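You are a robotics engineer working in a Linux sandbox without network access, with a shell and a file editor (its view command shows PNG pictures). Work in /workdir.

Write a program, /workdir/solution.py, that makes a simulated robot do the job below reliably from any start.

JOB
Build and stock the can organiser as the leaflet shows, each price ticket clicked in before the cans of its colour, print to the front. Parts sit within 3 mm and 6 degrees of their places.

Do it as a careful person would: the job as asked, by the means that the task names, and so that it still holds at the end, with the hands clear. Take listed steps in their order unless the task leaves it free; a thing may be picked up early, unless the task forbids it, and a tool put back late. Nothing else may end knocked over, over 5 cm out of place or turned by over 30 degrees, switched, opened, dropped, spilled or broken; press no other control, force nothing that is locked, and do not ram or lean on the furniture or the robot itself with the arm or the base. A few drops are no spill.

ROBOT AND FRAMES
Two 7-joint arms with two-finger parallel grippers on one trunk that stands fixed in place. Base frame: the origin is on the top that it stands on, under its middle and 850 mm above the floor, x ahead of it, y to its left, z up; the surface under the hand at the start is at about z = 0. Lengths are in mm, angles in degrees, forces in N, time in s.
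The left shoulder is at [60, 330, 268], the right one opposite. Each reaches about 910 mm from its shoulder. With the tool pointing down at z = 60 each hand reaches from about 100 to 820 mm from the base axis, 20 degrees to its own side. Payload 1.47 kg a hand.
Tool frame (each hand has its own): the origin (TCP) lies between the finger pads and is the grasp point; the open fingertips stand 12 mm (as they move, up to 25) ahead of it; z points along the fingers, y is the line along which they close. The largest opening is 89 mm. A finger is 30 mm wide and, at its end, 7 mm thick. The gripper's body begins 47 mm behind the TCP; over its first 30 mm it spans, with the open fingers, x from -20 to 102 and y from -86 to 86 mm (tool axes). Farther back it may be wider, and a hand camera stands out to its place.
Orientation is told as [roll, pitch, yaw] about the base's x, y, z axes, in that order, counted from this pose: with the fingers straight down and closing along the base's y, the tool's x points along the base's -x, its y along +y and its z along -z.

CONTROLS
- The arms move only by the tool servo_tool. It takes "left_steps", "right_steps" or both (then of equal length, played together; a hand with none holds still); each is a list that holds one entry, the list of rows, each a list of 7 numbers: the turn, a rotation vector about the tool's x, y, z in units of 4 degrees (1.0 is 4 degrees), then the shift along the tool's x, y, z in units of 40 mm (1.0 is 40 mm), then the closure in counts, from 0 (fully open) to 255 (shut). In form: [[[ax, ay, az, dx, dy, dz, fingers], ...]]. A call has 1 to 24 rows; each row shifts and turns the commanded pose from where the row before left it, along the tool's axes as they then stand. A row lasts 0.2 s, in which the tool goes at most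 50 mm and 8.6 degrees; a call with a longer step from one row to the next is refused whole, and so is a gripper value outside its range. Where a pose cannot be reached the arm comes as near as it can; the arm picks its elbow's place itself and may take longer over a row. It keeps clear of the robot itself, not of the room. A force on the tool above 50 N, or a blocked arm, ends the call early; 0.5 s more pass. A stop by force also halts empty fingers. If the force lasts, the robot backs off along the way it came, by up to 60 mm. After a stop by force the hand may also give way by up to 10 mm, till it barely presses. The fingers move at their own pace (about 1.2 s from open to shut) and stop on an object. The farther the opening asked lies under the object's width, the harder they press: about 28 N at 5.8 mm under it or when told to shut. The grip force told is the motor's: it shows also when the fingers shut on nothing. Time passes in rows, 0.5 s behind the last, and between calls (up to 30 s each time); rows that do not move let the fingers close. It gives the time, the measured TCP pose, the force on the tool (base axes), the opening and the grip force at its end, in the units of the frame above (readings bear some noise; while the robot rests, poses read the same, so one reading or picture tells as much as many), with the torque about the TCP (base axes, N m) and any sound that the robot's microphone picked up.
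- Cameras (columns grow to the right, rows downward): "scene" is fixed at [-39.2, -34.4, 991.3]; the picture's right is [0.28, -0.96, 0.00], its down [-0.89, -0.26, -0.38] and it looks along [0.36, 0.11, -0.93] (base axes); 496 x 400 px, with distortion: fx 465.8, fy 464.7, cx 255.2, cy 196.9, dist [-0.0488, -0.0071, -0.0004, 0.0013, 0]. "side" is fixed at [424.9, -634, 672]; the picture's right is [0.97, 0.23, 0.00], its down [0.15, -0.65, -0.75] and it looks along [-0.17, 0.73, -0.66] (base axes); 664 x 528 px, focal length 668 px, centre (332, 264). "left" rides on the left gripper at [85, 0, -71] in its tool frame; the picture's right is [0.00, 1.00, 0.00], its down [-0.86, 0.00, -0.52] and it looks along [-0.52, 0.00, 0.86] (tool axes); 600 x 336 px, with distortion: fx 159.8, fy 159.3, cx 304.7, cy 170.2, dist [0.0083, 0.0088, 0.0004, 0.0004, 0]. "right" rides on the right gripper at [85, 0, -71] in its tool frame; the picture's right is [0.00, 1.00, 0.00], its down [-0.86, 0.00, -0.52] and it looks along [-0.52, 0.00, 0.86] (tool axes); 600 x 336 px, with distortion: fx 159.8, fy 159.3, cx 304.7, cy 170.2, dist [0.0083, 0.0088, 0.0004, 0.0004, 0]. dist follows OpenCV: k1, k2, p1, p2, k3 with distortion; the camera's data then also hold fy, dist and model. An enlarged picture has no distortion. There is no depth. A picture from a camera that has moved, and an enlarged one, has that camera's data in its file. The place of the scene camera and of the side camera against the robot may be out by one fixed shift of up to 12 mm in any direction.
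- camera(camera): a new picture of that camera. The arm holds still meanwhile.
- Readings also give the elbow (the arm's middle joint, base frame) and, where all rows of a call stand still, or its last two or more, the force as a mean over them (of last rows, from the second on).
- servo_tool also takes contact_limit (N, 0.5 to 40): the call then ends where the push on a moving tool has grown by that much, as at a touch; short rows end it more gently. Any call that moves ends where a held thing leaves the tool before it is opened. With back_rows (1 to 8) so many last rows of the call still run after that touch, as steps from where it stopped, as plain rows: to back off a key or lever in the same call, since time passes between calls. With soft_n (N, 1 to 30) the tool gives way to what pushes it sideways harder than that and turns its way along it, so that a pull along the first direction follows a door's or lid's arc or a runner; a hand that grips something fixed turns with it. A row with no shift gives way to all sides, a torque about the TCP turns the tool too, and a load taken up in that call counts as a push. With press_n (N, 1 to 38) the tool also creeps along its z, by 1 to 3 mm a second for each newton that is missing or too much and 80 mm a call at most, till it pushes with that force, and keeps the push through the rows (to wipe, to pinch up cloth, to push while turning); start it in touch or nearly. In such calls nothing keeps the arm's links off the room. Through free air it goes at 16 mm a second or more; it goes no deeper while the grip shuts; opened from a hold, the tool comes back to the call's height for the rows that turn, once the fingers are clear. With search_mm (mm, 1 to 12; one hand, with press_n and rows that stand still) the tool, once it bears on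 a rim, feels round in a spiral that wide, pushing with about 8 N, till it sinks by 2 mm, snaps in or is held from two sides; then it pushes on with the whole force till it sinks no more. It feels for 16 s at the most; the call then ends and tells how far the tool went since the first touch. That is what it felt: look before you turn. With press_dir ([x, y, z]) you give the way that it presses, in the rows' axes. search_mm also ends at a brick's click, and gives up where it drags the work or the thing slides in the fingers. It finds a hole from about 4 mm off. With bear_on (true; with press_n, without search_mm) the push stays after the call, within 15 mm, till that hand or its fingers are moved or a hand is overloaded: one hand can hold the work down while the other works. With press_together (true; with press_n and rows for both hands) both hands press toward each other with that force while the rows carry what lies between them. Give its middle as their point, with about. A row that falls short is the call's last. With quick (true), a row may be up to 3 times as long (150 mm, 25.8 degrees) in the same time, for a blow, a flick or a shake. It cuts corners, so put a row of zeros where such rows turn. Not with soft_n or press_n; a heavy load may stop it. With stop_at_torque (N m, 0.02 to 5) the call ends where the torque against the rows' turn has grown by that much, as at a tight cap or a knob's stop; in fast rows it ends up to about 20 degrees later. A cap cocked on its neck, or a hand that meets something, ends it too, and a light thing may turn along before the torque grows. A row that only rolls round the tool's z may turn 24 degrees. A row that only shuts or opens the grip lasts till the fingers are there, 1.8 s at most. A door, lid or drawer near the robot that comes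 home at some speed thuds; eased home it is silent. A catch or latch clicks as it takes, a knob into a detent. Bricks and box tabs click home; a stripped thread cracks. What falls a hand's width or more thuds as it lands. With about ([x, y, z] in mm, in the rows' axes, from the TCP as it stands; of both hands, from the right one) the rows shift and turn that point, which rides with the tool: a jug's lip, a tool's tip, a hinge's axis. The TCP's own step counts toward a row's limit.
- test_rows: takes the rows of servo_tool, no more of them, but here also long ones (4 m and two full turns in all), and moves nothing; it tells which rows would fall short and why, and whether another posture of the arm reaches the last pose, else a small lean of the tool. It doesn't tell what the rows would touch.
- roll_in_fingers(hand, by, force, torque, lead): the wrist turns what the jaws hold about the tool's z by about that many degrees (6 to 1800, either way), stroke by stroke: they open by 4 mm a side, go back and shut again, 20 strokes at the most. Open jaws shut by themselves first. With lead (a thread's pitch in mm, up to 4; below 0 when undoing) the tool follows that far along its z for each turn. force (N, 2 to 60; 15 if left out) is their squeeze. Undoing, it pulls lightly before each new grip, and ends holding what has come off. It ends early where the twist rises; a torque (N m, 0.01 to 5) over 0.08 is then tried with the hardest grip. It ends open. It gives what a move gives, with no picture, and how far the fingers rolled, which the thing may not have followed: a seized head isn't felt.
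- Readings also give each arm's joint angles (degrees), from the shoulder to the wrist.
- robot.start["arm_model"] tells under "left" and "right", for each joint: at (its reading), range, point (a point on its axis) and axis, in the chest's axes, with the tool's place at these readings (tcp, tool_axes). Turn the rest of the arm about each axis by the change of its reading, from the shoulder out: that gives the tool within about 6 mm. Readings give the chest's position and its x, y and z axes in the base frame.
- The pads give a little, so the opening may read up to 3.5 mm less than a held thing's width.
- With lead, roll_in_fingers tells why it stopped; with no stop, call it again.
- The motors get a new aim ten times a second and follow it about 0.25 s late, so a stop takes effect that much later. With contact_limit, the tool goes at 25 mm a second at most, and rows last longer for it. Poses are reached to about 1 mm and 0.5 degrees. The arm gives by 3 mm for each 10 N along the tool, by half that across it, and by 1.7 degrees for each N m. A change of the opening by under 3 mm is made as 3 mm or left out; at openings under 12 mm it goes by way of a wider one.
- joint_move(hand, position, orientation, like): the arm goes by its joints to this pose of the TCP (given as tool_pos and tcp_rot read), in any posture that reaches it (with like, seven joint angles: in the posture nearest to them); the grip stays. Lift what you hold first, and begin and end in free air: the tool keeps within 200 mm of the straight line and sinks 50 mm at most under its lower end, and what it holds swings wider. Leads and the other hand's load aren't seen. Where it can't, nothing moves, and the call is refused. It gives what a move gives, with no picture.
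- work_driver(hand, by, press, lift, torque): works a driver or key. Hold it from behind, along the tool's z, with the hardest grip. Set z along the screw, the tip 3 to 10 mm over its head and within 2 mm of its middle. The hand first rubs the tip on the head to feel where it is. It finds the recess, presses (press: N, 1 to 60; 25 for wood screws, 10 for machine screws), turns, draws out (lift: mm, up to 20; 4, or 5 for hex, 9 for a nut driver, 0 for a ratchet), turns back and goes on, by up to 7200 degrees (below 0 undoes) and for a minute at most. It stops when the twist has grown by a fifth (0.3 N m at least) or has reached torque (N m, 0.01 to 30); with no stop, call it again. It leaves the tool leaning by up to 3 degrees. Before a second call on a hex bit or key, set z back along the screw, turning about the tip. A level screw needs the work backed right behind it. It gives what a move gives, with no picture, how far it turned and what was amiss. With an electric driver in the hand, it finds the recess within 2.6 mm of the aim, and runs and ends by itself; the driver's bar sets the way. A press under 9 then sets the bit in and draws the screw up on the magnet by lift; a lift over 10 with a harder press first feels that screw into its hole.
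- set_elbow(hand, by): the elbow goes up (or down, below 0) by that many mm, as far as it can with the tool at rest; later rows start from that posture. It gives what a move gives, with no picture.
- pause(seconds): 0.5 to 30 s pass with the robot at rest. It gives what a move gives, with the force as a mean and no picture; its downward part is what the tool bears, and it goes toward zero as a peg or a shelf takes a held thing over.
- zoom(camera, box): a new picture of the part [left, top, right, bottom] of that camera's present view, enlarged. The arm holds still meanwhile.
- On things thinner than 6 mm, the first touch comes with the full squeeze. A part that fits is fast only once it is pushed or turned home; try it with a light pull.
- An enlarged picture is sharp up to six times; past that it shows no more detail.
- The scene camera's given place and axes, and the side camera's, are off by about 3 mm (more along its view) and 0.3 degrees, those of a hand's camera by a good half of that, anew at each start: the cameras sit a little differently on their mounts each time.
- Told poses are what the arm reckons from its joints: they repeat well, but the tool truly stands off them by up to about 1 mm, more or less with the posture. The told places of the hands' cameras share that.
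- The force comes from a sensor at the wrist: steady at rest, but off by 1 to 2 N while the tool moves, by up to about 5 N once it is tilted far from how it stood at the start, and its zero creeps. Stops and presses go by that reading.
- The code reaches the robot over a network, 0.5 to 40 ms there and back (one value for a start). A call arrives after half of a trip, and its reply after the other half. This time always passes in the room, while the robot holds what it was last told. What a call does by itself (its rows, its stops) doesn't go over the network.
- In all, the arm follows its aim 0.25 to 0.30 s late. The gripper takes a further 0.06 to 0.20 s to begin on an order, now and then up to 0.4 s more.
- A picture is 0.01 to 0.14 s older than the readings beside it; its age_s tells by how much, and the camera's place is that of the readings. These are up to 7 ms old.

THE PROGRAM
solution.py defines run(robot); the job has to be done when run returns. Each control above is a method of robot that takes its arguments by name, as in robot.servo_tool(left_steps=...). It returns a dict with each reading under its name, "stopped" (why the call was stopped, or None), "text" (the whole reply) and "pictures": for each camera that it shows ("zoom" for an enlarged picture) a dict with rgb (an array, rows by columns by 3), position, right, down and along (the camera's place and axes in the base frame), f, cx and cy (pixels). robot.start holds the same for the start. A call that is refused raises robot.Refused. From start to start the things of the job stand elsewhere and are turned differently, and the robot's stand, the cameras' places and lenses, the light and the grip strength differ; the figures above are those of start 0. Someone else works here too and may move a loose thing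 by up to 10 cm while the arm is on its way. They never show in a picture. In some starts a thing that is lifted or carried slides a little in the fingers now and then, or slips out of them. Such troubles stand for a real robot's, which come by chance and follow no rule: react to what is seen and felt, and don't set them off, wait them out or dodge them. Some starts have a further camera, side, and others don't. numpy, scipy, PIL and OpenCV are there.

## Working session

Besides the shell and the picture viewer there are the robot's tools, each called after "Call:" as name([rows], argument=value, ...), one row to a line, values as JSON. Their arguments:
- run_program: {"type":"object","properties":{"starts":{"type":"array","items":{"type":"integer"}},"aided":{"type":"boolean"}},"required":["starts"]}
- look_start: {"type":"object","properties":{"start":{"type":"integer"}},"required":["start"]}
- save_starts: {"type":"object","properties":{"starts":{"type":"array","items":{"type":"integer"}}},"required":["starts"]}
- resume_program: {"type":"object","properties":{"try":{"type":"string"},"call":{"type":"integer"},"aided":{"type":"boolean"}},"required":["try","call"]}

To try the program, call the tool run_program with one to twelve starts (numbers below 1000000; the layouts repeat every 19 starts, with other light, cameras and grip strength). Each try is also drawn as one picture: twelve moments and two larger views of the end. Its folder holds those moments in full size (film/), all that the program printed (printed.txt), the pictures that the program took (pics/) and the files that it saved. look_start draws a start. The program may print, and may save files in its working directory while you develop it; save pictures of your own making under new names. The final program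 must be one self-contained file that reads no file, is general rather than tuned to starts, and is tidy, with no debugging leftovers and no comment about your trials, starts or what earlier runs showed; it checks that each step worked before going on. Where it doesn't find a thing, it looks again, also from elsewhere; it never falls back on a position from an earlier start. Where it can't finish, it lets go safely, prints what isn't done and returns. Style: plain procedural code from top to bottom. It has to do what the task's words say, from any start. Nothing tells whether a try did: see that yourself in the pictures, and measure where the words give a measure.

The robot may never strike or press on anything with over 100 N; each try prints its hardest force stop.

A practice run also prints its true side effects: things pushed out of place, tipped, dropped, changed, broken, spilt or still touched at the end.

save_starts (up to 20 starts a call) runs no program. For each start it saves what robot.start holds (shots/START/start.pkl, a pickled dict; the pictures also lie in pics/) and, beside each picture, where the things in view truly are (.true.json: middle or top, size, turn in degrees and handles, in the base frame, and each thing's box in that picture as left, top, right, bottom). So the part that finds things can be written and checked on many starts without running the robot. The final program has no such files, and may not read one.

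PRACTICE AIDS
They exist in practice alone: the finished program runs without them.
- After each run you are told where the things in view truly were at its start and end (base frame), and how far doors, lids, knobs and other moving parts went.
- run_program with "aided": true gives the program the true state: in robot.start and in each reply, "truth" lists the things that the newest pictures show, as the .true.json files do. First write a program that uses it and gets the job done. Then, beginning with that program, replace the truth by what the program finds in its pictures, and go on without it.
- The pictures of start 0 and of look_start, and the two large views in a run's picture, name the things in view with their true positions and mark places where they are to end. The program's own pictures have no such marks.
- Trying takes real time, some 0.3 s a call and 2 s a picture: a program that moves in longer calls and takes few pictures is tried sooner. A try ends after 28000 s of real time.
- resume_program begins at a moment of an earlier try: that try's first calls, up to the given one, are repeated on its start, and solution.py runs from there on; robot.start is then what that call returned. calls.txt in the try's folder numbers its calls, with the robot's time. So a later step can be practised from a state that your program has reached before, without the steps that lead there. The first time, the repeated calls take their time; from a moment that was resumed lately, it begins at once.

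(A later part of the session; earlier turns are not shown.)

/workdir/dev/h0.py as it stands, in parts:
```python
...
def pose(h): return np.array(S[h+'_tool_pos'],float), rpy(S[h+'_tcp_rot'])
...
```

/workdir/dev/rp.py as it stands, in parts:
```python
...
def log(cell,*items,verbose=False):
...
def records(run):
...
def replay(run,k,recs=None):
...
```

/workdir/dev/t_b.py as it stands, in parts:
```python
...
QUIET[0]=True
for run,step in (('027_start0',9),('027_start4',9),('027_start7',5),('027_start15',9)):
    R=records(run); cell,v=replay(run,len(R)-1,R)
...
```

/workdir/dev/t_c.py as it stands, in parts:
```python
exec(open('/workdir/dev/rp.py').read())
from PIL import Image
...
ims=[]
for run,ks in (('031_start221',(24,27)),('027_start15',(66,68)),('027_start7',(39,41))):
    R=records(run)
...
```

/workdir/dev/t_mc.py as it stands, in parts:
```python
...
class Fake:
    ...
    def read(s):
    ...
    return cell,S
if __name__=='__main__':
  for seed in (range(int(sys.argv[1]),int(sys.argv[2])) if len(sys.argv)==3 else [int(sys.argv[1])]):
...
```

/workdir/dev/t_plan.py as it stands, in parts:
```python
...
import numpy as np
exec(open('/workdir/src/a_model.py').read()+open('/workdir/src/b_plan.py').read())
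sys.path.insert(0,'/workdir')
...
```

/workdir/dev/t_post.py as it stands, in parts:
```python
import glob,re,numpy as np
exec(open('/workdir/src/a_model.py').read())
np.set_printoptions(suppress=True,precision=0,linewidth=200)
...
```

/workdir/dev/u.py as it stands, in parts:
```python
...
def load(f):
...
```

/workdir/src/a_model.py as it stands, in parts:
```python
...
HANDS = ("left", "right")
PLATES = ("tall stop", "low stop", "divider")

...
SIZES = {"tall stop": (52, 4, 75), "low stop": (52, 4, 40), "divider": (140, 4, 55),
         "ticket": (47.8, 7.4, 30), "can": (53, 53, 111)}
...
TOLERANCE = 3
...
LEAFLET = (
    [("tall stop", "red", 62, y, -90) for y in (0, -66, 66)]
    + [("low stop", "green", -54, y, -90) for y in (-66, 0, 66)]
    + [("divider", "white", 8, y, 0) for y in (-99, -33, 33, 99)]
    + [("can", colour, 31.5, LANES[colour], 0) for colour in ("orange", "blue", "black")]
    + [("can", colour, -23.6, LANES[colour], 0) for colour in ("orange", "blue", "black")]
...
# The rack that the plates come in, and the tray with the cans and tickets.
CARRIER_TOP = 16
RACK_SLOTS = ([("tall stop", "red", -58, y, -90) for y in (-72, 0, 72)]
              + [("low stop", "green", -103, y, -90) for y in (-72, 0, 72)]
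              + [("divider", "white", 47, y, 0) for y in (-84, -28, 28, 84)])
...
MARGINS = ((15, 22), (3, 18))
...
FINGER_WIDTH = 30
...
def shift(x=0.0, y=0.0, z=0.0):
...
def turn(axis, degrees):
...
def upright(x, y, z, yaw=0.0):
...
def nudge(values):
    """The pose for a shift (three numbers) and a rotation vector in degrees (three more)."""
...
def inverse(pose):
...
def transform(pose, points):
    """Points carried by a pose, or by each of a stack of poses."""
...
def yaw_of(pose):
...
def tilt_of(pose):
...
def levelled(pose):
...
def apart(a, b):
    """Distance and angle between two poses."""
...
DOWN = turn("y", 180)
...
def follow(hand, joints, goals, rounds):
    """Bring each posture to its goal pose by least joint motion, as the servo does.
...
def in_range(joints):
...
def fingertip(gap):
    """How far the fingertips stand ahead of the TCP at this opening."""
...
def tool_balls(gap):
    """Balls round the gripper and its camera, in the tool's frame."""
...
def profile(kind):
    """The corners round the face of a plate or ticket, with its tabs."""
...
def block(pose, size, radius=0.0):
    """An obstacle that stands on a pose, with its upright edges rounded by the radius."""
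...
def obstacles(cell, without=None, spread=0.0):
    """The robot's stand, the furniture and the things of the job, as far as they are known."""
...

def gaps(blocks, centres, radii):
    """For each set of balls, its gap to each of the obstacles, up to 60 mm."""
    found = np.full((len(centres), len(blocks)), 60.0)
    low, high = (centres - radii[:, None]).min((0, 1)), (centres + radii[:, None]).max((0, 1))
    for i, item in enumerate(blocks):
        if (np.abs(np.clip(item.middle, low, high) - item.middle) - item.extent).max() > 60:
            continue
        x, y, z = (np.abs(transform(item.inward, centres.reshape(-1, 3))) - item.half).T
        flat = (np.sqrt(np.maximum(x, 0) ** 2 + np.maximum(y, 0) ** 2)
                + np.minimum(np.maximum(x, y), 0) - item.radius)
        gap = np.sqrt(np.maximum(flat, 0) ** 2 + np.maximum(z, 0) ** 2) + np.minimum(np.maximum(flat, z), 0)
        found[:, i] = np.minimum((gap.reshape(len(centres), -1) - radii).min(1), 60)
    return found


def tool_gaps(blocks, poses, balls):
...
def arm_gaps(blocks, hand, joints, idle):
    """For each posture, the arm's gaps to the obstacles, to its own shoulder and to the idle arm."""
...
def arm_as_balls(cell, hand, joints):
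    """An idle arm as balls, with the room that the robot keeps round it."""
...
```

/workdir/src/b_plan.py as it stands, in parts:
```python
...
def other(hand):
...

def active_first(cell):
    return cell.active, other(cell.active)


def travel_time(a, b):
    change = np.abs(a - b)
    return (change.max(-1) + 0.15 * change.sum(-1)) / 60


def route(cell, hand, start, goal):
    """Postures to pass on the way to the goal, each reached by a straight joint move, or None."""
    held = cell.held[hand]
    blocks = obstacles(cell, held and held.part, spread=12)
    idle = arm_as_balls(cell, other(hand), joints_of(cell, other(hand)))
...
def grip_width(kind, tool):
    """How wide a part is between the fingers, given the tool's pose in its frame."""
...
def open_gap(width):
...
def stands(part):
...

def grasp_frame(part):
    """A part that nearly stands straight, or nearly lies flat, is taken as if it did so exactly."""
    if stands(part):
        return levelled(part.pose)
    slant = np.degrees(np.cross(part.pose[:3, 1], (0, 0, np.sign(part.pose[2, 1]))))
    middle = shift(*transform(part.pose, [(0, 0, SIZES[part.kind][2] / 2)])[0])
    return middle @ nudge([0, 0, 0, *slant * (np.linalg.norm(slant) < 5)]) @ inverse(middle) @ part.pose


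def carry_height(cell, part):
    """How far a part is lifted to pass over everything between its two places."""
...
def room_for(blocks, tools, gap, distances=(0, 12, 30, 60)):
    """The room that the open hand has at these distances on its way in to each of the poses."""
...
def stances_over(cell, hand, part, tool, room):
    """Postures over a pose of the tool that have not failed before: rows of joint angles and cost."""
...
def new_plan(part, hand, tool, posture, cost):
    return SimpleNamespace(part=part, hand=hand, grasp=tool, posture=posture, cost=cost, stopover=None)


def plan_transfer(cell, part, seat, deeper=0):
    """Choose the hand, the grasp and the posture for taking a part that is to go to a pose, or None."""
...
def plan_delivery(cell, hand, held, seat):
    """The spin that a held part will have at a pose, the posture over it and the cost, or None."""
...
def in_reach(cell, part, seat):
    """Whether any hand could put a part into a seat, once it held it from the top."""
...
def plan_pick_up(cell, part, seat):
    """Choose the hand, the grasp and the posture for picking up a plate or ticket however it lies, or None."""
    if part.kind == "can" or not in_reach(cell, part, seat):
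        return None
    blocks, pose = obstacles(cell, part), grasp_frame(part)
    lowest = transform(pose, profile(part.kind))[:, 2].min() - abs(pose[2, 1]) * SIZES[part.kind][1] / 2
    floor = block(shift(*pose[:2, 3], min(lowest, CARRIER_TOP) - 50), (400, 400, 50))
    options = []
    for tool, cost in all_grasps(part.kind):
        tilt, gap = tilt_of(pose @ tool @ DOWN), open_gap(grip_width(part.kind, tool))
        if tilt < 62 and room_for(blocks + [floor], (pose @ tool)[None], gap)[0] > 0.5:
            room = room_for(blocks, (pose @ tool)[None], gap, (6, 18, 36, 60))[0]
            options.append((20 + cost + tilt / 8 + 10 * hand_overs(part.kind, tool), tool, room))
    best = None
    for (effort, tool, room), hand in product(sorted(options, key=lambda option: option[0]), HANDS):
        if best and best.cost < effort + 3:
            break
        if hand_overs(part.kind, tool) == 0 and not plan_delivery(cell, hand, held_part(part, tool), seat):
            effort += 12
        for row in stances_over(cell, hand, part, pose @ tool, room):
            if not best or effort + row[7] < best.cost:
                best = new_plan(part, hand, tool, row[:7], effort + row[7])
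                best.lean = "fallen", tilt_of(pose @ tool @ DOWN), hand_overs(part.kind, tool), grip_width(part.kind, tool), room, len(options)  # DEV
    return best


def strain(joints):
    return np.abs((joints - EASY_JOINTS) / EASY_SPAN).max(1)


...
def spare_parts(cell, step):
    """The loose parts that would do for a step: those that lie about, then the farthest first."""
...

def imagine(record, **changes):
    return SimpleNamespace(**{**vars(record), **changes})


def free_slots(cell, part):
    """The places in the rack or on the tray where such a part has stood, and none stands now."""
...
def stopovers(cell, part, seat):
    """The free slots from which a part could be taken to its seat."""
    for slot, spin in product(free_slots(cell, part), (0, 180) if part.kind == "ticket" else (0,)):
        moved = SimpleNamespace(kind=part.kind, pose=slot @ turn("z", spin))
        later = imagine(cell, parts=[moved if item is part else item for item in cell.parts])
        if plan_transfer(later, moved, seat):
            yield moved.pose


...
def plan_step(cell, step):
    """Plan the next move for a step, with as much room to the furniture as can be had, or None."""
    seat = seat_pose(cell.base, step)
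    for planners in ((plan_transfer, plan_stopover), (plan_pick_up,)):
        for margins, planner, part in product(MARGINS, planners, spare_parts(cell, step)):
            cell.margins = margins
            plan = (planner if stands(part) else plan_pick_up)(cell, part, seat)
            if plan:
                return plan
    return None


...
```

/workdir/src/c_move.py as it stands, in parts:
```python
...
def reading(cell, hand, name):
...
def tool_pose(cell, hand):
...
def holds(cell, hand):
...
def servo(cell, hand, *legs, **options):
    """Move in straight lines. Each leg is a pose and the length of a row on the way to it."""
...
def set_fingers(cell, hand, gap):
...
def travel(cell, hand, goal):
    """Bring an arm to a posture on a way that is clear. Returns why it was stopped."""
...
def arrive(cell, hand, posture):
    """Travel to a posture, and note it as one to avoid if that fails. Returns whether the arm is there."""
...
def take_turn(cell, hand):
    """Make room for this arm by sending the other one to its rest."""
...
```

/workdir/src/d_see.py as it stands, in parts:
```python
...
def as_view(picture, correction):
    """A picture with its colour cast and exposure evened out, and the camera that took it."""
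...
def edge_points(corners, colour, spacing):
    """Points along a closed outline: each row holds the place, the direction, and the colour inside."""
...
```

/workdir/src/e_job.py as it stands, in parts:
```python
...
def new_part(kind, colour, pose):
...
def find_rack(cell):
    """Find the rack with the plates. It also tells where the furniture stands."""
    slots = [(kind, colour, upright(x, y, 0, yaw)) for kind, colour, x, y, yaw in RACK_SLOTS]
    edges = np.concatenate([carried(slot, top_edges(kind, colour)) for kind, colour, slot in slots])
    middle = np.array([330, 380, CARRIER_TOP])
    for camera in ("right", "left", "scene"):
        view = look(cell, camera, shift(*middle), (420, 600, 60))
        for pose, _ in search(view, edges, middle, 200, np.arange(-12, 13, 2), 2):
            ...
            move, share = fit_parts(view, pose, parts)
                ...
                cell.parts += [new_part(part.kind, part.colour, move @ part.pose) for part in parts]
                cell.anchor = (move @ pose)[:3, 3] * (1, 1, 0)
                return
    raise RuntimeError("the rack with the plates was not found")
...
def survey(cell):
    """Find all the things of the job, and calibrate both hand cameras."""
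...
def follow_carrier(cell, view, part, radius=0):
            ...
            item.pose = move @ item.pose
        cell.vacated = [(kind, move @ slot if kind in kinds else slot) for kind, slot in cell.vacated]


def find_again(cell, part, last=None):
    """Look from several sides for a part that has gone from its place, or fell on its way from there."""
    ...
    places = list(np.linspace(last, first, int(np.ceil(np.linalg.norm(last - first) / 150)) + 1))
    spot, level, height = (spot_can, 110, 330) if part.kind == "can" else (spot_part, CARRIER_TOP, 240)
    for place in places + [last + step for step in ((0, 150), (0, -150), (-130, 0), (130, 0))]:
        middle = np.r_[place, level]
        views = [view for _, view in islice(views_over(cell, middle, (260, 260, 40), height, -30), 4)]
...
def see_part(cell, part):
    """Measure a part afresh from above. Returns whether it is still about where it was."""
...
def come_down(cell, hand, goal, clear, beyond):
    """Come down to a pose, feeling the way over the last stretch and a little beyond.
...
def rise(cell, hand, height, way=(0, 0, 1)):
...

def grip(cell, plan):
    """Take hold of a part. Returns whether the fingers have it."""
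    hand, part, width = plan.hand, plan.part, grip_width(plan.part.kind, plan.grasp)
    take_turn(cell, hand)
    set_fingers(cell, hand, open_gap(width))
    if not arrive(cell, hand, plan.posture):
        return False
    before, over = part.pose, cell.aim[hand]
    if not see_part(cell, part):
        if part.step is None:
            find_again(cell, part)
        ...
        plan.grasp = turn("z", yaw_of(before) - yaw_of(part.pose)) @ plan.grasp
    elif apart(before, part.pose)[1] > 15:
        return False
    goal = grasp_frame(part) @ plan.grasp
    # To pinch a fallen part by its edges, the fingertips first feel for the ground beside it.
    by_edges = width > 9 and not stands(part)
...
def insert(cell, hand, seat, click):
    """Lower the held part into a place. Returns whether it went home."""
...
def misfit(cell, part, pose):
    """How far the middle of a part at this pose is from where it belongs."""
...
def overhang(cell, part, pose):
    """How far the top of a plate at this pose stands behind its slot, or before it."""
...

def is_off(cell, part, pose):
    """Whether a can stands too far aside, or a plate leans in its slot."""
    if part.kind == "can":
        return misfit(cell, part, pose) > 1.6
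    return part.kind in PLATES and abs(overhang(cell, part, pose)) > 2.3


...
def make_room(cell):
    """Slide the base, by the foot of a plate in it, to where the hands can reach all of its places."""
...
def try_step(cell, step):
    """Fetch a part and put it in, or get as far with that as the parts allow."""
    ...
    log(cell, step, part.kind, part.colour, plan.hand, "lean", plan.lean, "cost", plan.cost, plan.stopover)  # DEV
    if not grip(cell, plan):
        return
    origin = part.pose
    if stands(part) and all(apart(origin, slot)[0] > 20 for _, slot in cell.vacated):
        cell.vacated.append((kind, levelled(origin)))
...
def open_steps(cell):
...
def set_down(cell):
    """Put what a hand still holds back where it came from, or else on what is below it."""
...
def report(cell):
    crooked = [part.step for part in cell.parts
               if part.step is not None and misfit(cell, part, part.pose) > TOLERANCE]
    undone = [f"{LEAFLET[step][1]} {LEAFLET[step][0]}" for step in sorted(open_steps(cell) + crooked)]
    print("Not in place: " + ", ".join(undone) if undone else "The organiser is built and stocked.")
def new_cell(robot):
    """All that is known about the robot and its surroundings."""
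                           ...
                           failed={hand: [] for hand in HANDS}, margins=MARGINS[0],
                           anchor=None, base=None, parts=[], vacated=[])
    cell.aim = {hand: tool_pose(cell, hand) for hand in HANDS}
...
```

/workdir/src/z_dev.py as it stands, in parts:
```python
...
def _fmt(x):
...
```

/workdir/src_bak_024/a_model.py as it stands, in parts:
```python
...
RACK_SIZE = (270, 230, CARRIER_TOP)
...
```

View /workdir/v/a.png

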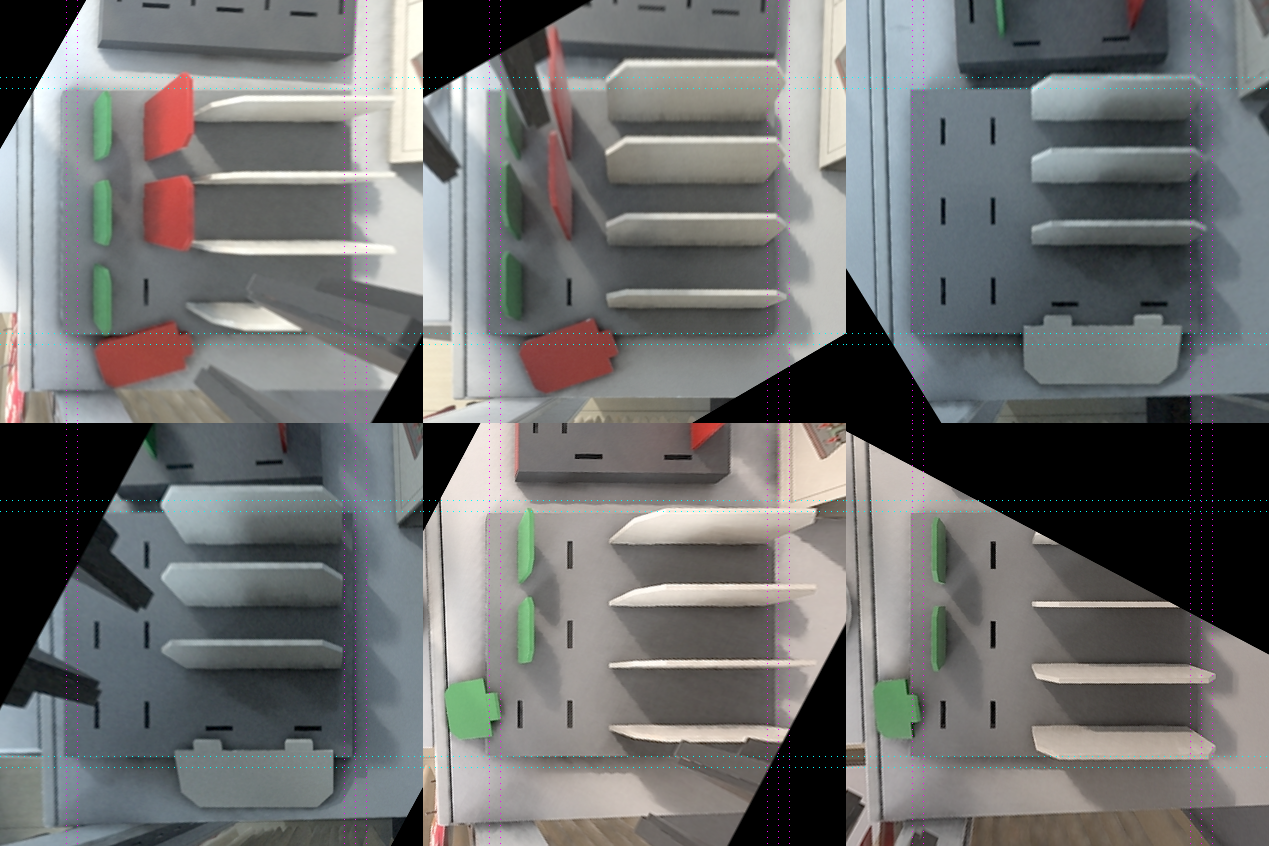

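```bash
cd /workdir && python3 - <<'E'
import re
def sub(f, a, b):
    s=open(f).read(); assert s.count(a)==1, (f, a, s.count(a)); open(f,'w').write(s.replace(a,b))
A,B,C,D,Ee=['src/'+n for n in ('a_model.py','b_plan.py','c_move.py','d_see.py','e_job.py')]
sub(A,"CARRIER_TOP = 16\n","CARRIER_TOP = 16\nRACK_SIZE = (262, 220, CARRIER_TOP)\n")
sub(A,'''def gaps(blocks, centres, radii):''','''def rack_block(cell):
    return block(cell.rack @ shift(z=-CARRIER_TOP), RACK_SIZE)


def gaps(blocks, centres, radii):''')

sub(B,'''    return SimpleNamespace(part=part, hand=hand, grasp=tool, posture=posture, cost=cost, stopover=None)
''','''    return SimpleNamespace(part=part, hand=hand, grasp=tool, posture=posture, cost=cost, stopover=None, path=None)
''')
sub(B,'''def grasp_frame(part):
    """A part that nearly stands straight, or nearly lies flat, is taken as if it did so exactly."""
    if stands(part):
        return levelled(part.pose)
    slant = np.degrees(np.cross(part.pose[:3, 1], (0, 0, np.sign(part.pose[2, 1]))))
    middle = shift(*transform(part.pose, [(0, 0, SIZES[part.kind][2] / 2)])[0])
    return middle @ nudge([0, 0, 0, *slant * (np.linalg.norm(slant) < 5)]) @ inverse(middle) @ part.pose
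''','''def middle_of(part):
    return transform(part.pose, [(0, 0, SIZES[part.kind][2] / 2)])[0]


def laid_flat(part):
    """The pose of a fallen plate or ticket, were it turned about its middle until it lay flat."""
    up, middle = (0, 0, np.copysign(1, part.pose[2, 1])), shift(*middle_of(part))
    slant = Rotation.align_vectors([up], [part.pose[:3, 1]])[0].as_rotvec(degrees=True)
    return middle @ nudge([0, 0, 0, *slant]) @ inverse(middle) @ part.pose


def grasp_frame(part):
    """A part that nearly stands straight, or nearly lies flat, is taken as if it did so exactly."""
    if stands(part):
        return levelled(part.pose)
    return laid_flat(part) if apart(part.pose, laid_flat(part))[1] < 5 else part.pose
''')
sub(B,'''def imagine(record, **changes):
    return SimpleNamespace(**{**vars(record), **changes})


''','')
sub(B,'''def active_first(cell):
    return cell.active, other(cell.active)
''','''def active_first(cell):
    return cell.active, other(cell.active)


def imagine(record, **changes):
    return SimpleNamespace(**{**vars(record), **changes})


def with_moved(cell, part, pose):
    """The cell and a part in it as they would be, were that part at this pose."""
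    moved = imagine(part, pose=pose)
    return imagine(cell, parts=[moved if item is part else item for item in cell.parts]), moved
''')
sub(B,'''        moved = SimpleNamespace(kind=part.kind, pose=slot @ turn("z", spin))
        later = imagine(cell, parts=[moved if item is part else item for item in cell.parts])
        if plan_transfer(later, moved, seat):
            yield moved.pose
''','''        if plan_transfer(*with_moved(cell, part, slot @ turn("z", spin)), seat):
            yield slot @ turn("z", spin)
''')
sub(B,'''def strain(joints):''','''def drag_paths(cell, part):
    """The ways along which a fallen part can slide, shortest first, each as a list of shifts."""
    balls = np.insert(edge_points(profile(part.kind), part.colour, 6)[:, :3], 3, 2, axis=1)
    on_rack = transform(part.pose, balls[:, :3])[:, 2].max() > CARRIER_TOP
    blocks = obstacles(cell, part)[1:] + [rack_block(cell)] * (not on_rack)
    spots = list(product(range(-300, 301, 12), repeat=2))
    room = tool_gaps(blocks, np.array([shift(*spot) for spot in spots]) @ part.pose, balls)
    allowed = np.minimum(room[spots.index((0, 0))] - 1, 3)
    free = {spot for spot, gap in zip(spots, room) if (gap > allowed).all()} - {(0, 0)}
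    paths = [[(0, 0)]]
    for path in paths:
        for x, y in sorted(product((-12, 0, 12), repeat=2), key=np.linalg.norm):
            spot = path[-1][0] + x, path[-1][1] + y
            if spot in free:
                free.remove(spot)
                paths.append(path + [spot])
    return [path for path in paths[1:] if not np.mod(path[-1], 36).any()]


def plan_press(cell, part, path):
    """Choose the hand, its pose and the posture for drawing a fallen part along a path, or None."""
    width, _, height = SIZES[part.kind]
    points = transform(part.pose, list(product((0, 12 - width / 2, width / 2 - 12), (0,), (height / 2, 8, height - 8))))
    blocks, moves = obstacles(cell, part), np.array([shift(*spot) for spot in path])
    options = []
    for point, yaw, lean in product(points, range(0, 360, 30), (0, 20, -20, 40, -40, 55, -55)):
        tips = upright(*point + (0, 0, 2), yaw) @ turn("y", lean) @ DOWN
        tool = tips @ shift(np.sign(lean) * FINGER_WIDTH / 2, 0, -fingertip(0))
        options.append((np.linalg.norm(point - middle_of(part)) / 8 - point[2] + abs(lean) / 5, tool))
    for _, tool in sorted(options, key=lambda option: option[0]):
        room = min(tool_gaps(blocks[1:], moves @ tool, tool_balls(0)).min(), room_for(blocks, tool[None], 0, (6, 30, 60))[0])
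        for hand in active_first(cell) if room > 1 else ():
            rows = stances_over(cell, hand, part, tool, room)
            idle, joints = arm_as_balls(cell, other(hand), cell.rest[other(hand)]), rows[:, :7]
            for move in moves if len(rows) else ():
                joints, reached, _ = follow(hand, joints, move @ tool, 5)
                rows[~(reached & in_range(joints) & (arm_gaps(blocks, hand, joints, idle).min(1) > 6)), 7] = np.inf
            if np.isfinite(rows[:, 7]).any():
                best = rows[np.argmin(rows[:, 7])]
                return imagine(new_plan(part, hand, inverse(grasp_frame(part)) @ tool, best[:7], best[7]), path=path)
    return None


def plan_drag(cell, part, seat):
    """Plan to draw a fallen plate or ticket toward the nearest place where it can be picked up, or None."""
    if part.kind == "can" or stands(part) or not in_reach(cell, part, seat):
        return None
    for path in drag_paths(cell, part)[:60]:
        middle = shift(*path[-1]) @ shift(*middle_of(part))
        over_rack = (np.abs((inverse(cell.rack) @ middle)[:2, 3]) < np.divide(RACK_SIZE[:2], 2)).all()
        drop = middle[2, 3] - CARRIER_TOP * over_rack - SIZES[part.kind][1] / 2
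        if plan_pick_up(*with_moved(cell, part, shift(*path[-1], -drop) @ laid_flat(part)), seat):
            plan = plan_press(cell, part, path[:12])
            log(cell, "  drag path", path, plan and (plan.hand, tilt_of(grasp_frame(part) @ plan.grasp @ DOWN)))  # DEV
            if plan:
                plan.lean = "drag"  # DEV
                return plan
    return None


def strain(joints):''')
sub(B,'''    for planners in ((plan_transfer, plan_stopover), (plan_pick_up,)):
        for margins, planner, part in product(MARGINS, planners, spare_parts(cell, step)):
            cell.margins = margins
            plan = (planner if stands(part) else plan_pick_up)(cell, part, seat)
            if plan:
                return plan
    return None
''','''    rounds = (((plan_transfer, plan_pick_up), (plan_stopover, None)), ((plan_pick_up, None),), ((None, plan_drag),))
    for planners in rounds:
        for margins, (if_standing, if_fallen), part in product(MARGINS, planners, spare_parts(cell, step)):
            cell.margins, planner = margins, if_standing if stands(part) else if_fallen
            plan = planner and planner(cell, part, seat)
            if plan:
                return plan
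    return None
''')
sub(B,'''    if part.kind == "can" or stands(part) or not in_reach(cell, part, seat):
        return None
    for path''','''    if part.kind == "can" or not in_reach(cell, part, seat):
        return None
    for path''')

sub(Ee,'''                cell.anchor = (move @ pose)[:3, 3] * (1, 1, 0)
''','''                cell.rack, cell.anchor = move @ pose, (move @ pose)[:3, 3] * (1, 1, 0)
''')
sub(Ee,'''        cell.vacated = [(kind, move @ slot if kind in kinds else slot) for kind, slot in cell.vacated]
''','''        cell.vacated = [(kind, move @ slot if kind in kinds else slot) for kind, slot in cell.vacated]
        cell.rack = move @ cell.rack if part.kind in PLATES else cell.rack
''')
sub(Ee,"anchor=None, base=None,","anchor=None, rack=None, base=None,")
sub(Ee,'''    spot, level, height = (spot_can, 110, 330) if part.kind == "can" else (spot_part, CARRIER_TOP, 240)
    for place in places + [last + step for step in ((0, 150), (0, -150), (-130, 0), (130, 0))]:
''','''    everywhere = product(np.linspace(110, cell.anchor[0] + 190, 4), cell.anchor[1] + np.linspace(100, -650, 6))
    spot, level, height = (spot_can, 110, 330) if part.kind == "can" else (spot_part, CARRIER_TOP, 240)
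    for place in places + sorted(everywhere, key=lambda other_place: np.linalg.norm(other_place - last)):
''')
sub(Ee,'''def grip(cell, plan):
    """Take hold of a part. Returns whether the fingers have it."""
    hand, part, width = plan.hand, plan.part, grip_width(plan.part.kind, plan.grasp)
    take_turn(cell, hand)
    set_fingers(cell, hand, open_gap(width))
    if not arrive(cell, hand, plan.posture):
        return False
    before, over = part.pose, cell.aim[hand]
    if not see_part(cell, part):
''','''def approach(cell, plan, gap):
    """Bring a hand over a part and measure that afresh. Returns whether the plan still fits it."""
    part, before = plan.part, plan.part.pose
    take_turn(cell, plan.hand)
    set_fingers(cell, plan.hand, gap)
    if not arrive(cell, plan.hand, plan.posture):
        return False
    if not see_part(cell, part):
''')
sub(Ee,'''    elif apart(before, part.pose)[1] > 15:
        return False
    goal = grasp_frame(part) @ plan.grasp
''','''    return part.kind == "can" or apart(before, part.pose)[1] < 15


def drag(cell, plan):
    """Press the shut fingertips on a fallen part, draw it along the planned path, and see where it lies."""
    hand, part = plan.hand, plan.part
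    if not approach(cell, plan, 0):
        return
    over, before = cell.aim[hand], middle_of(part)
    above = come_down(cell, hand, grasp_frame(part) @ plan.grasp, 30, 15)
    start = cell.aim[hand] = tool_pose(cell, hand)
    log(cell, "  on the part", above, reading(cell, hand, "contact_force"))  # DEV
    if above is not None and above < 12:
        legs = [(shift(*spot) @ start, 4) for spot in plan.path]
        servo(cell, hand, *legs, press_n=6, press_dir=(-start[2, :3]).tolist(), bear_on=True)
    end = cell.aim[hand] = tool_pose(cell, hand)
    log(cell, "  dragged", (end - start)[:3, 3], reading(cell, hand, "contact_force"))  # DEV
    rise(cell, hand, over[2, 3] - end[2, 3])
    find_again(cell, part, before + (end - start)[:3, 3])
    if np.linalg.norm(middle_of(part) - before) < 10:
        cell.failed[hand].append(plan.posture)


def grip(cell, plan):
    """Take hold of a part. Returns whether the fingers have it."""
    hand, part, width = plan.hand, plan.part, grip_width(plan.part.kind, plan.grasp)
    if not approach(cell, plan, open_gap(width)):
        return False
    over, goal = cell.aim[hand], grasp_frame(part) @ plan.grasp
''')
sub(Ee,'''    if not grip(cell, plan):
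        return
    origin = part.pose
''','''    if plan.path:
        drag(cell, plan)
    if plan.path or not grip(cell, plan):
        return
    origin = part.pose
''')
sub(Ee,'''def is_off(cell, part, pose):
    """Whether a can stands too far aside, or a plate leans in its slot."""
    if part.kind == "can":
        return misfit(cell, part, pose) > 1.6
    return part.kind in PLATES and abs(overhang(cell, part, pose)) > 2.3
''','''def is_off(cell, part, pose, limit=1.6):
    """Whether a can stands too far aside, or a plate leans in its slot."""
    if part.kind == "can":
        return misfit(cell, part, pose) > limit
    return part.kind in PLATES and abs(overhang(cell, part, pose)) > 1.45 * limit
''')
sub(Ee,'''    crooked = [part.step for part in cell.parts
               if part.step is not None and misfit(cell, part, part.pose) > TOLERANCE]
''','''    crooked = [part.step for part in cell.parts
               if part.step is not None and is_off(cell, part, part.pose, TOLERANCE)]
''')
E
./build.sh
cat > dev/t_d.py <<'E'
exec(open('/workdir/dev/rp.py').read())
def add_rack(cell):
    if getattr(cell,'rack',None) is None:
        cell.rack=upright(*cell.anchor[:2],16,0)
        pts=[(p.kind,p.pose) for p in cell.parts if p.step is None and p.kind in PLATES and stands(p)]+[(a,b) for a,b in cell.vacated if a in PLATES]
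        d=[]
        for k,p in pts:
            nom=min((transform(cell.rack,[(x,y,0)])[0] for kk,_,x,y,_ in RACK_SLOTS if kk==k),key=lambda q:np.linalg.norm(q-p[:3,3]))
            d.append(p[:3,3]-nom)
        yaw=np.median([(yaw_of(p)+45)%90-45 for a,p in pts])
        cell.rack=shift(*np.median(d,0)[:2])@cell.rack@turn('z',yaw)
cases={}
for r in ('027_start0','027_start4','027_start7','027_start15'):
    cases[r]=pickle.load(open(f'/workdir/v/case_{r}.pkl','rb'))
R=records('031_start221'); cell,_=replay('031_start221',len(R)-1,R); cases['221']=(cell,open_steps(cell)[0])
R=records('031_start209'); cell,_=replay('031_start209',len(R)-1,R)
cell.parts.append(new_part('low stop','green',upright(25,239,2,-120)@turn('x',90)@shift(z=-15))); cases['209']=(cell,open_steps(cell)[0])
if __name__=='__main__':
  for name,(cell,step) in cases.items():
    if len(sys.argv)>1 and name not in sys.argv[1:]: continue
    add_rack(cell); cell.failed={h:[] for h in HANDS}
    cell.parts=[p for p in cell.parts if not (p.step is None and p.kind==LEAFLET[step][0] and stands(p))]
    t=time.time(); plan=plan_step(cell,step)
    print(name,step,_fmt(middle_of(spare_parts(cell,step)[0])),plan and (plan.hand,plan.lean,plan.cost,cell.margins,_fmt(grasp_frame(plan.part)@plan.grasp)),round(time.time()-t,1),'s',flush=True)
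E
export OMP_NUM_THREADS=1 OPENBLAS_NUM_THREADS=1; timeout 550 python3 dev/t_d.py 2>&1 | cut -c1-260
```

```text
2248 solution.py
  drag path ((0 0) (0 12) (0 24) (0 36)) (left 0.00)
027_start0 9 (355.3 184.7 19.9) ('left', 'drag', np.float64(2.7634834223687403), (15, 22), '<355.3 184.7 46.4|-150.0>') 1.2 s
  drag path ((0 0) (0 -12) (0 -24) (0 -36)) (left 0.00)
027_start4 9 (329.5 628.7 14.3) ('left', 'drag', np.float64(2.1776817446543277), (15, 22), '<334.4 610.8 46.7|-180.0>') 1.1 s
  drag path ((0 0) (-12 0) (-24 0) (-36 0)) (left 40.0)
027_start7 5 (161.0 424.6 11.1) ('left', 'drag', np.float64(3.6250406605472563), (15, 22), '<177.6 436.9 47.6|-180.0>') 2.9 s
  drag path ((0 0) (0 -12) (0 -24) (0 -36)) (left 0.00)
027_start15 9 (387.0 643.0 11.9) ('left', 'drag', np.float64(4.710664225887306), (15, 22), '<387.5 624.7 45.1|-180.0>') 0.7 s
  drag path ((0 0) (12 0) (24 0) (36 0) (48 0) (60 0) (72 0) (84 0) (96 0) (108 0) (120 0) (132 0) (144 0) (156 0) (168 0) (180 0) (192 0) (204 0) (216 0) (228 -12) (240 -24) (252 -36)) (left 0.00)
221 2 (239.9 595.7 12.3) ('left', 'drag', np.float64(14.356462143524672), (15, 22), '<263.1 573.8 45.9|-120.0>') 2.8 s
  drag path ((0 0) (-12 0) (-24 0) (-36 0)) (left 40.0)
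209 3 (20.7 241.5 2.0) ('left', 'drag', np.float64(13.39454859054038), (15, 22), '<17.0 239.4 32.4|-150.0>') 1.4 s
```

```bash
cd /workdir && export OMP_NUM_THREADS=1 OPENBLAS_NUM_THREADS=1 && ls shots | head -30 | tr '\n' ' ' && cat > dev/t_e.py <<'E'
exec(open('/workdir/dev/rp.py').read())
from PIL import Image
ims=[]
for s in sys.argv[1:]:
    st=pickle.load(open(f'/workdir/shots/{s}/start.pkl','rb')); p=st['pictures']['scene']
    v=as_view(p,np.eye(4))
    xs=np.arange(420,-260,-3.2); ys=np.arange(760,-620,-3.2)
    P=np.stack([*np.meshgrid(xs,ys,indexing='ij'),np.zeros((len(xs),len(ys)))],-1)
    c=transform(inverse(v.pose),P.reshape(-1,3)); K=np.array([[p['f'],0,p['cx']],[0,p.get('fy',p['f']),p['cy']],[0,0,1]])
    px=cv2.projectPoints(c,np.zeros(3),np.zeros(3),K,np.array(p['dist'],float))[0].reshape(len(xs),len(ys),2).astype('f4')
    im=cv2.remap((255*(p['rgb']/255.)**.7).astype('u1'),px[...,0],px[...,1],cv2.INTER_LINEAR)
    for x in (-100,0,100,200): im[int((420-x)/3.2),::5]=(255,0,255)
    for y in (-400,0,400,500,600): im[::5,int((760-y)/3.2)]=(0,255,255)
    ims.append(im)
ims+=[ims[0]*0]*(-len(ims)%3)
Image.fromarray(np.vstack([np.hstack(ims[j:j+3]) for j in range(0,len(ims),3)])).save('v/a.png')
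E
python3 dev/t_e.py 0 1 2 3 4 5 6 7 8 12 15 18
```

```text
0 1 10 11 12 13 14 15 16 17 18 2 3 4 5 6 7 8 9 
```

View /workdir/v/a.png

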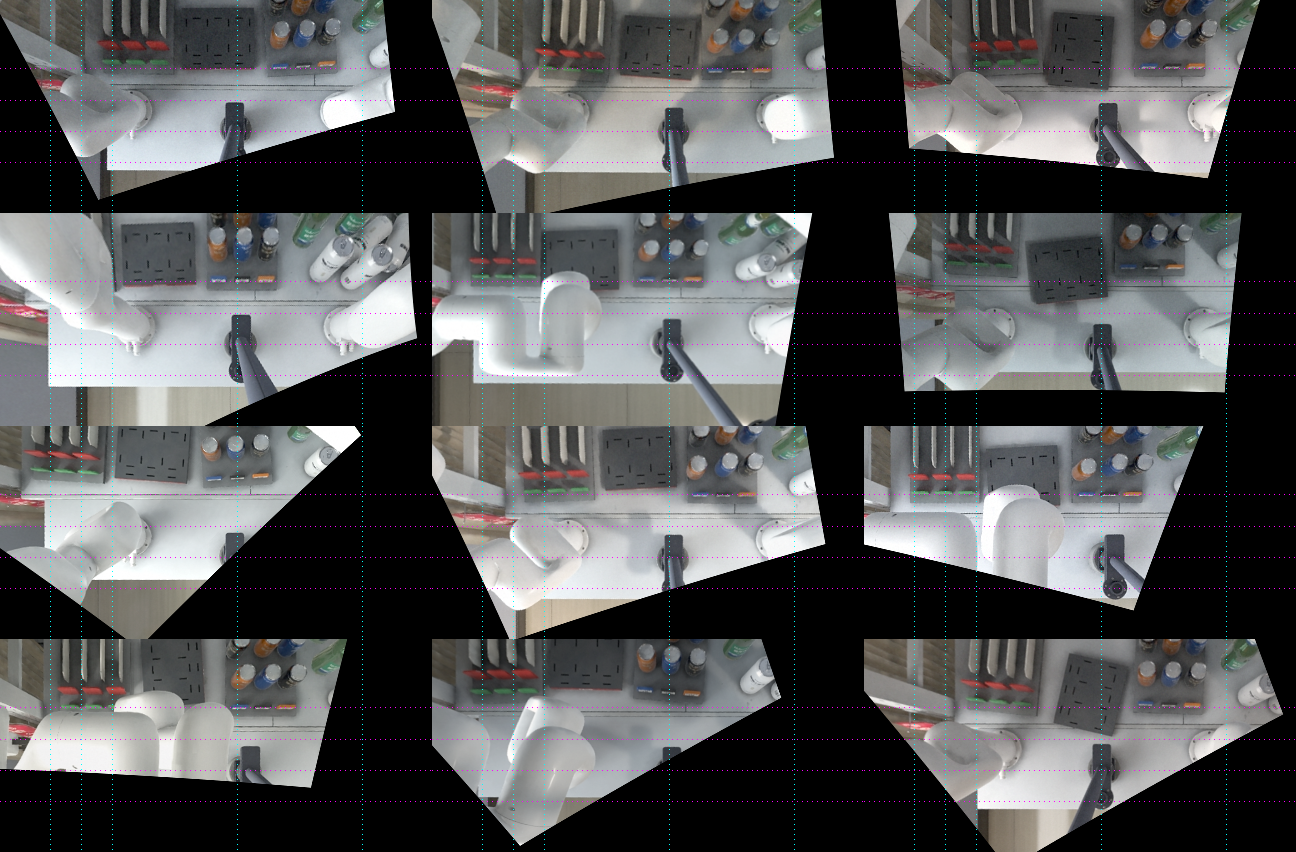

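```bash
cd /workdir && python3 - <<'E'
def sub(f, a, b):
    s=open(f).read(); assert s.count(a)==1, (f, a, s.count(a)); open(f,'w').write(s.replace(a,b))
A,B,C,D,Ee=['src/'+n for n in ('a_model.py','b_plan.py','c_move.py','d_see.py','e_job.py')]
sub(B,'''    spots = list(product(range(-300, 301, 12), repeat=2))
''','''    # It is kept away from the edges of the top, behind the robot and beyond the rack.
    x, y, _ = middle_of(part)
    spots = [spot for spot in product(range(-300, 301, 12), repeat=2)
             if spot[0] >= min(-40 - x, 0) and spot[1] <= max(cell.anchor[1] + 75 - y, 0)]
''')
sub(B,'''        for x, y in sorted(product((-12, 0, 12), repeat=2), key=np.linalg.norm):
            spot = path[-1][0] + x, path[-1][1] + y
''','''        for step in sorted(product((-12, 0, 12), repeat=2), key=np.linalg.norm):
            spot = tuple(np.add(path[-1], step))
''')
E
cat > dev/x_drop3.py <<'E'


_deliver = deliver
_todo = {}
def _target(cell, rng, mode, part):
    yaw = yaw_of(part.pose)
    if mode == "outer":
        x = {"divider": rng.uniform(20, 70)}.get(part.kind, rng.uniform(-100, -50))
        return cell.rack @ upright(x, rng.uniform(92, 104) if part.kind == "divider" else rng.uniform(105, 122), 14, rng.normal() * 8 + (0 if part.kind == "divider" else -90))
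    if mode == "front":
        return cell.rack @ upright(rng.uniform(-140, -122), rng.uniform(-110, 70), 14, yaw + rng.normal() * 15)
    if mode == "gap":
        return cell.rack @ upright(rng.uniform(-80, 80), rng.uniform(-125, -100), 16, yaw + rng.normal() * 15)
    if mode == "stand":
        return upright(rng.uniform(30, 150), rng.uniform(-230, 240), 14, rng.uniform(-180, 180))
    return cell.base @ upright(rng.uniform(-110, 110), rng.uniform(-130, 130), 95, yaw + rng.normal() * 30)


def deliver(cell, step, stopover):
    mode = _todo.pop(step, None)
    if mode and holds(cell, cell.active):
        rng = _todo["rng"]; hand = cell.active; held = cell.held[hand]; part = held.part
        for k in range(40):
            mode = mode if k < 20 else "gap" if k < 30 else "base"
            seat = _target(cell, rng, mode, part)
            if tool_gaps(obstacles(cell, part), seat[None], np.insert(profile(part.kind), 3, 3, axis=1)).min() < 1: continue
            plan = plan_delivery(cell, hand, held, seat)
            if plan and arrive(cell, hand, plan.posture):
                over = cell.aim[hand]
                low = shift(z=rng.uniform(4, 20) - carry_height(cell, part)) @ over
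                servo(cell, hand, (low, 25))
                axis = part.pose[:3, 0] * (np.sign(part.pose[0, 0]) * -1 if mode == "outer" and part.kind == "divider" else rng.choice([-1, 1]))
                at = shift(*low[:3, 3])
                servo(cell, hand, (at @ nudge([0, 0, 0, *axis * 6]) @ inverse(at) @ low, 25))
                set_fingers(cell, hand, open_gap(held.width) + 12)
                servo(cell, hand, (over, 30))
                set_fingers(cell, hand, 0)
                log(cell, "FORCED DROP", mode, seat)
                break
    return _deliver(cell, step, stopover)


def run(robot):
    cell = new_cell(robot)
    survey(cell)
    rng = _todo["rng"] = np.random.default_rng(int(abs(cell.corrections["left"][0, 3]) * 1000))
    for step in (2, 5, 9, int(rng.integers(16, 19))):
        _todo[step] = str(rng.choice(["outer", "outer", "front", "gap", "stand", "base"] if step < 16 else ["stand", "base"]))
    for step in [*range(10), 16, 17, 18]:
        try:
            if step == 16: make_room(cell)
            for _ in range(12):
                if step in open_steps(cell):
                    try_step(cell, step)
        except Exception as trouble:
            log(cell, "TROUBLE", step, __import__("traceback").format_exc() if not isinstance(trouble, RuntimeError) else trouble)
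            print("Stopped:", step, trouble)
            set_down(cell)
    for hand in cell.rest:
        travel(cell, hand, cell.rest[hand])
    print("open", [s for s in open_steps(cell) if not 10 <= s < 16])
    log(cell, "end", _time.time() - _T0)
E
./build.sh && cat dev/x_drop3.py >> solution.py && export OMP_NUM_THREADS=1 OPENBLAS_NUM_THREADS=1 && timeout 550 python3 dev/t_d.py 027_start7 209 2>&1 | cut -c1-200; cat dev/sum.py
```

```text
2251 solution.py
  drag path ((0 0) (-12 0) (-24 0) (-36 0)) (left 40.0)
027_start7 5 (161.0 424.6 11.1) ('left', 'drag', np.float64(3.6250406605472563), (15, 22), '<177.6 436.9 47.6|-180.0>') 2.7 s
  drag path ((0 0) (-12 0) (-24 0) (-36 0)) (left 40.0)
209 3 (20.7 241.5 2.0) ('left', 'drag', np.float64(13.39454859054038), (15, 22), '<17.0 239.4 32.4|-150.0>') 1.3 s
import sys,glob,re
for d in sorted(glob.glob(f'/workdir/runs/{sys.argv[1]}_*'),key=lambda d:int(d.split('start')[1])):
    L=open(d+'/log.txt').read().splitlines()
    pr=open(d+'/printed.txt').read().strip()[-300:] if glob.glob(d+'/printed.txt') else ''
    s=int(d.split('start')[1]); print('==',s,'layout',s%19,L[-1].strip(),pr)
    step=''
    for l in L:
        m=re.match(r' *\d+ #\d+ v\d+ (\d+ \w.*?) lean',l)
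        if m: step=m.group(1)
        bad=re.search(r'[A-Z]{4}|slid ',l) and '~' not in l
        m=re.search(r'  down (\S+)',l)
        if m and (m.group(1)=='None' or abs(float(m.group(1)))>4): bad=True
        m=re.search(r'load true d\((\S+) (\S+) (\S+)\) yaw (\S+) tilt (\S+)',l)
        if m and 'ticket' not in step and len(sys.argv)>2 and (max(abs(float(m.group(i))) for i in (1,2,3))>3.6 or abs(float(m.group(5)))>3): bad=True
        m=re.search(r'moved \((\S+) ',l)
        if m and float(m.group(1))>6: bad=True
        if bad: print('  ',step,'|',re.sub(' +',' ',l)[:190])
```

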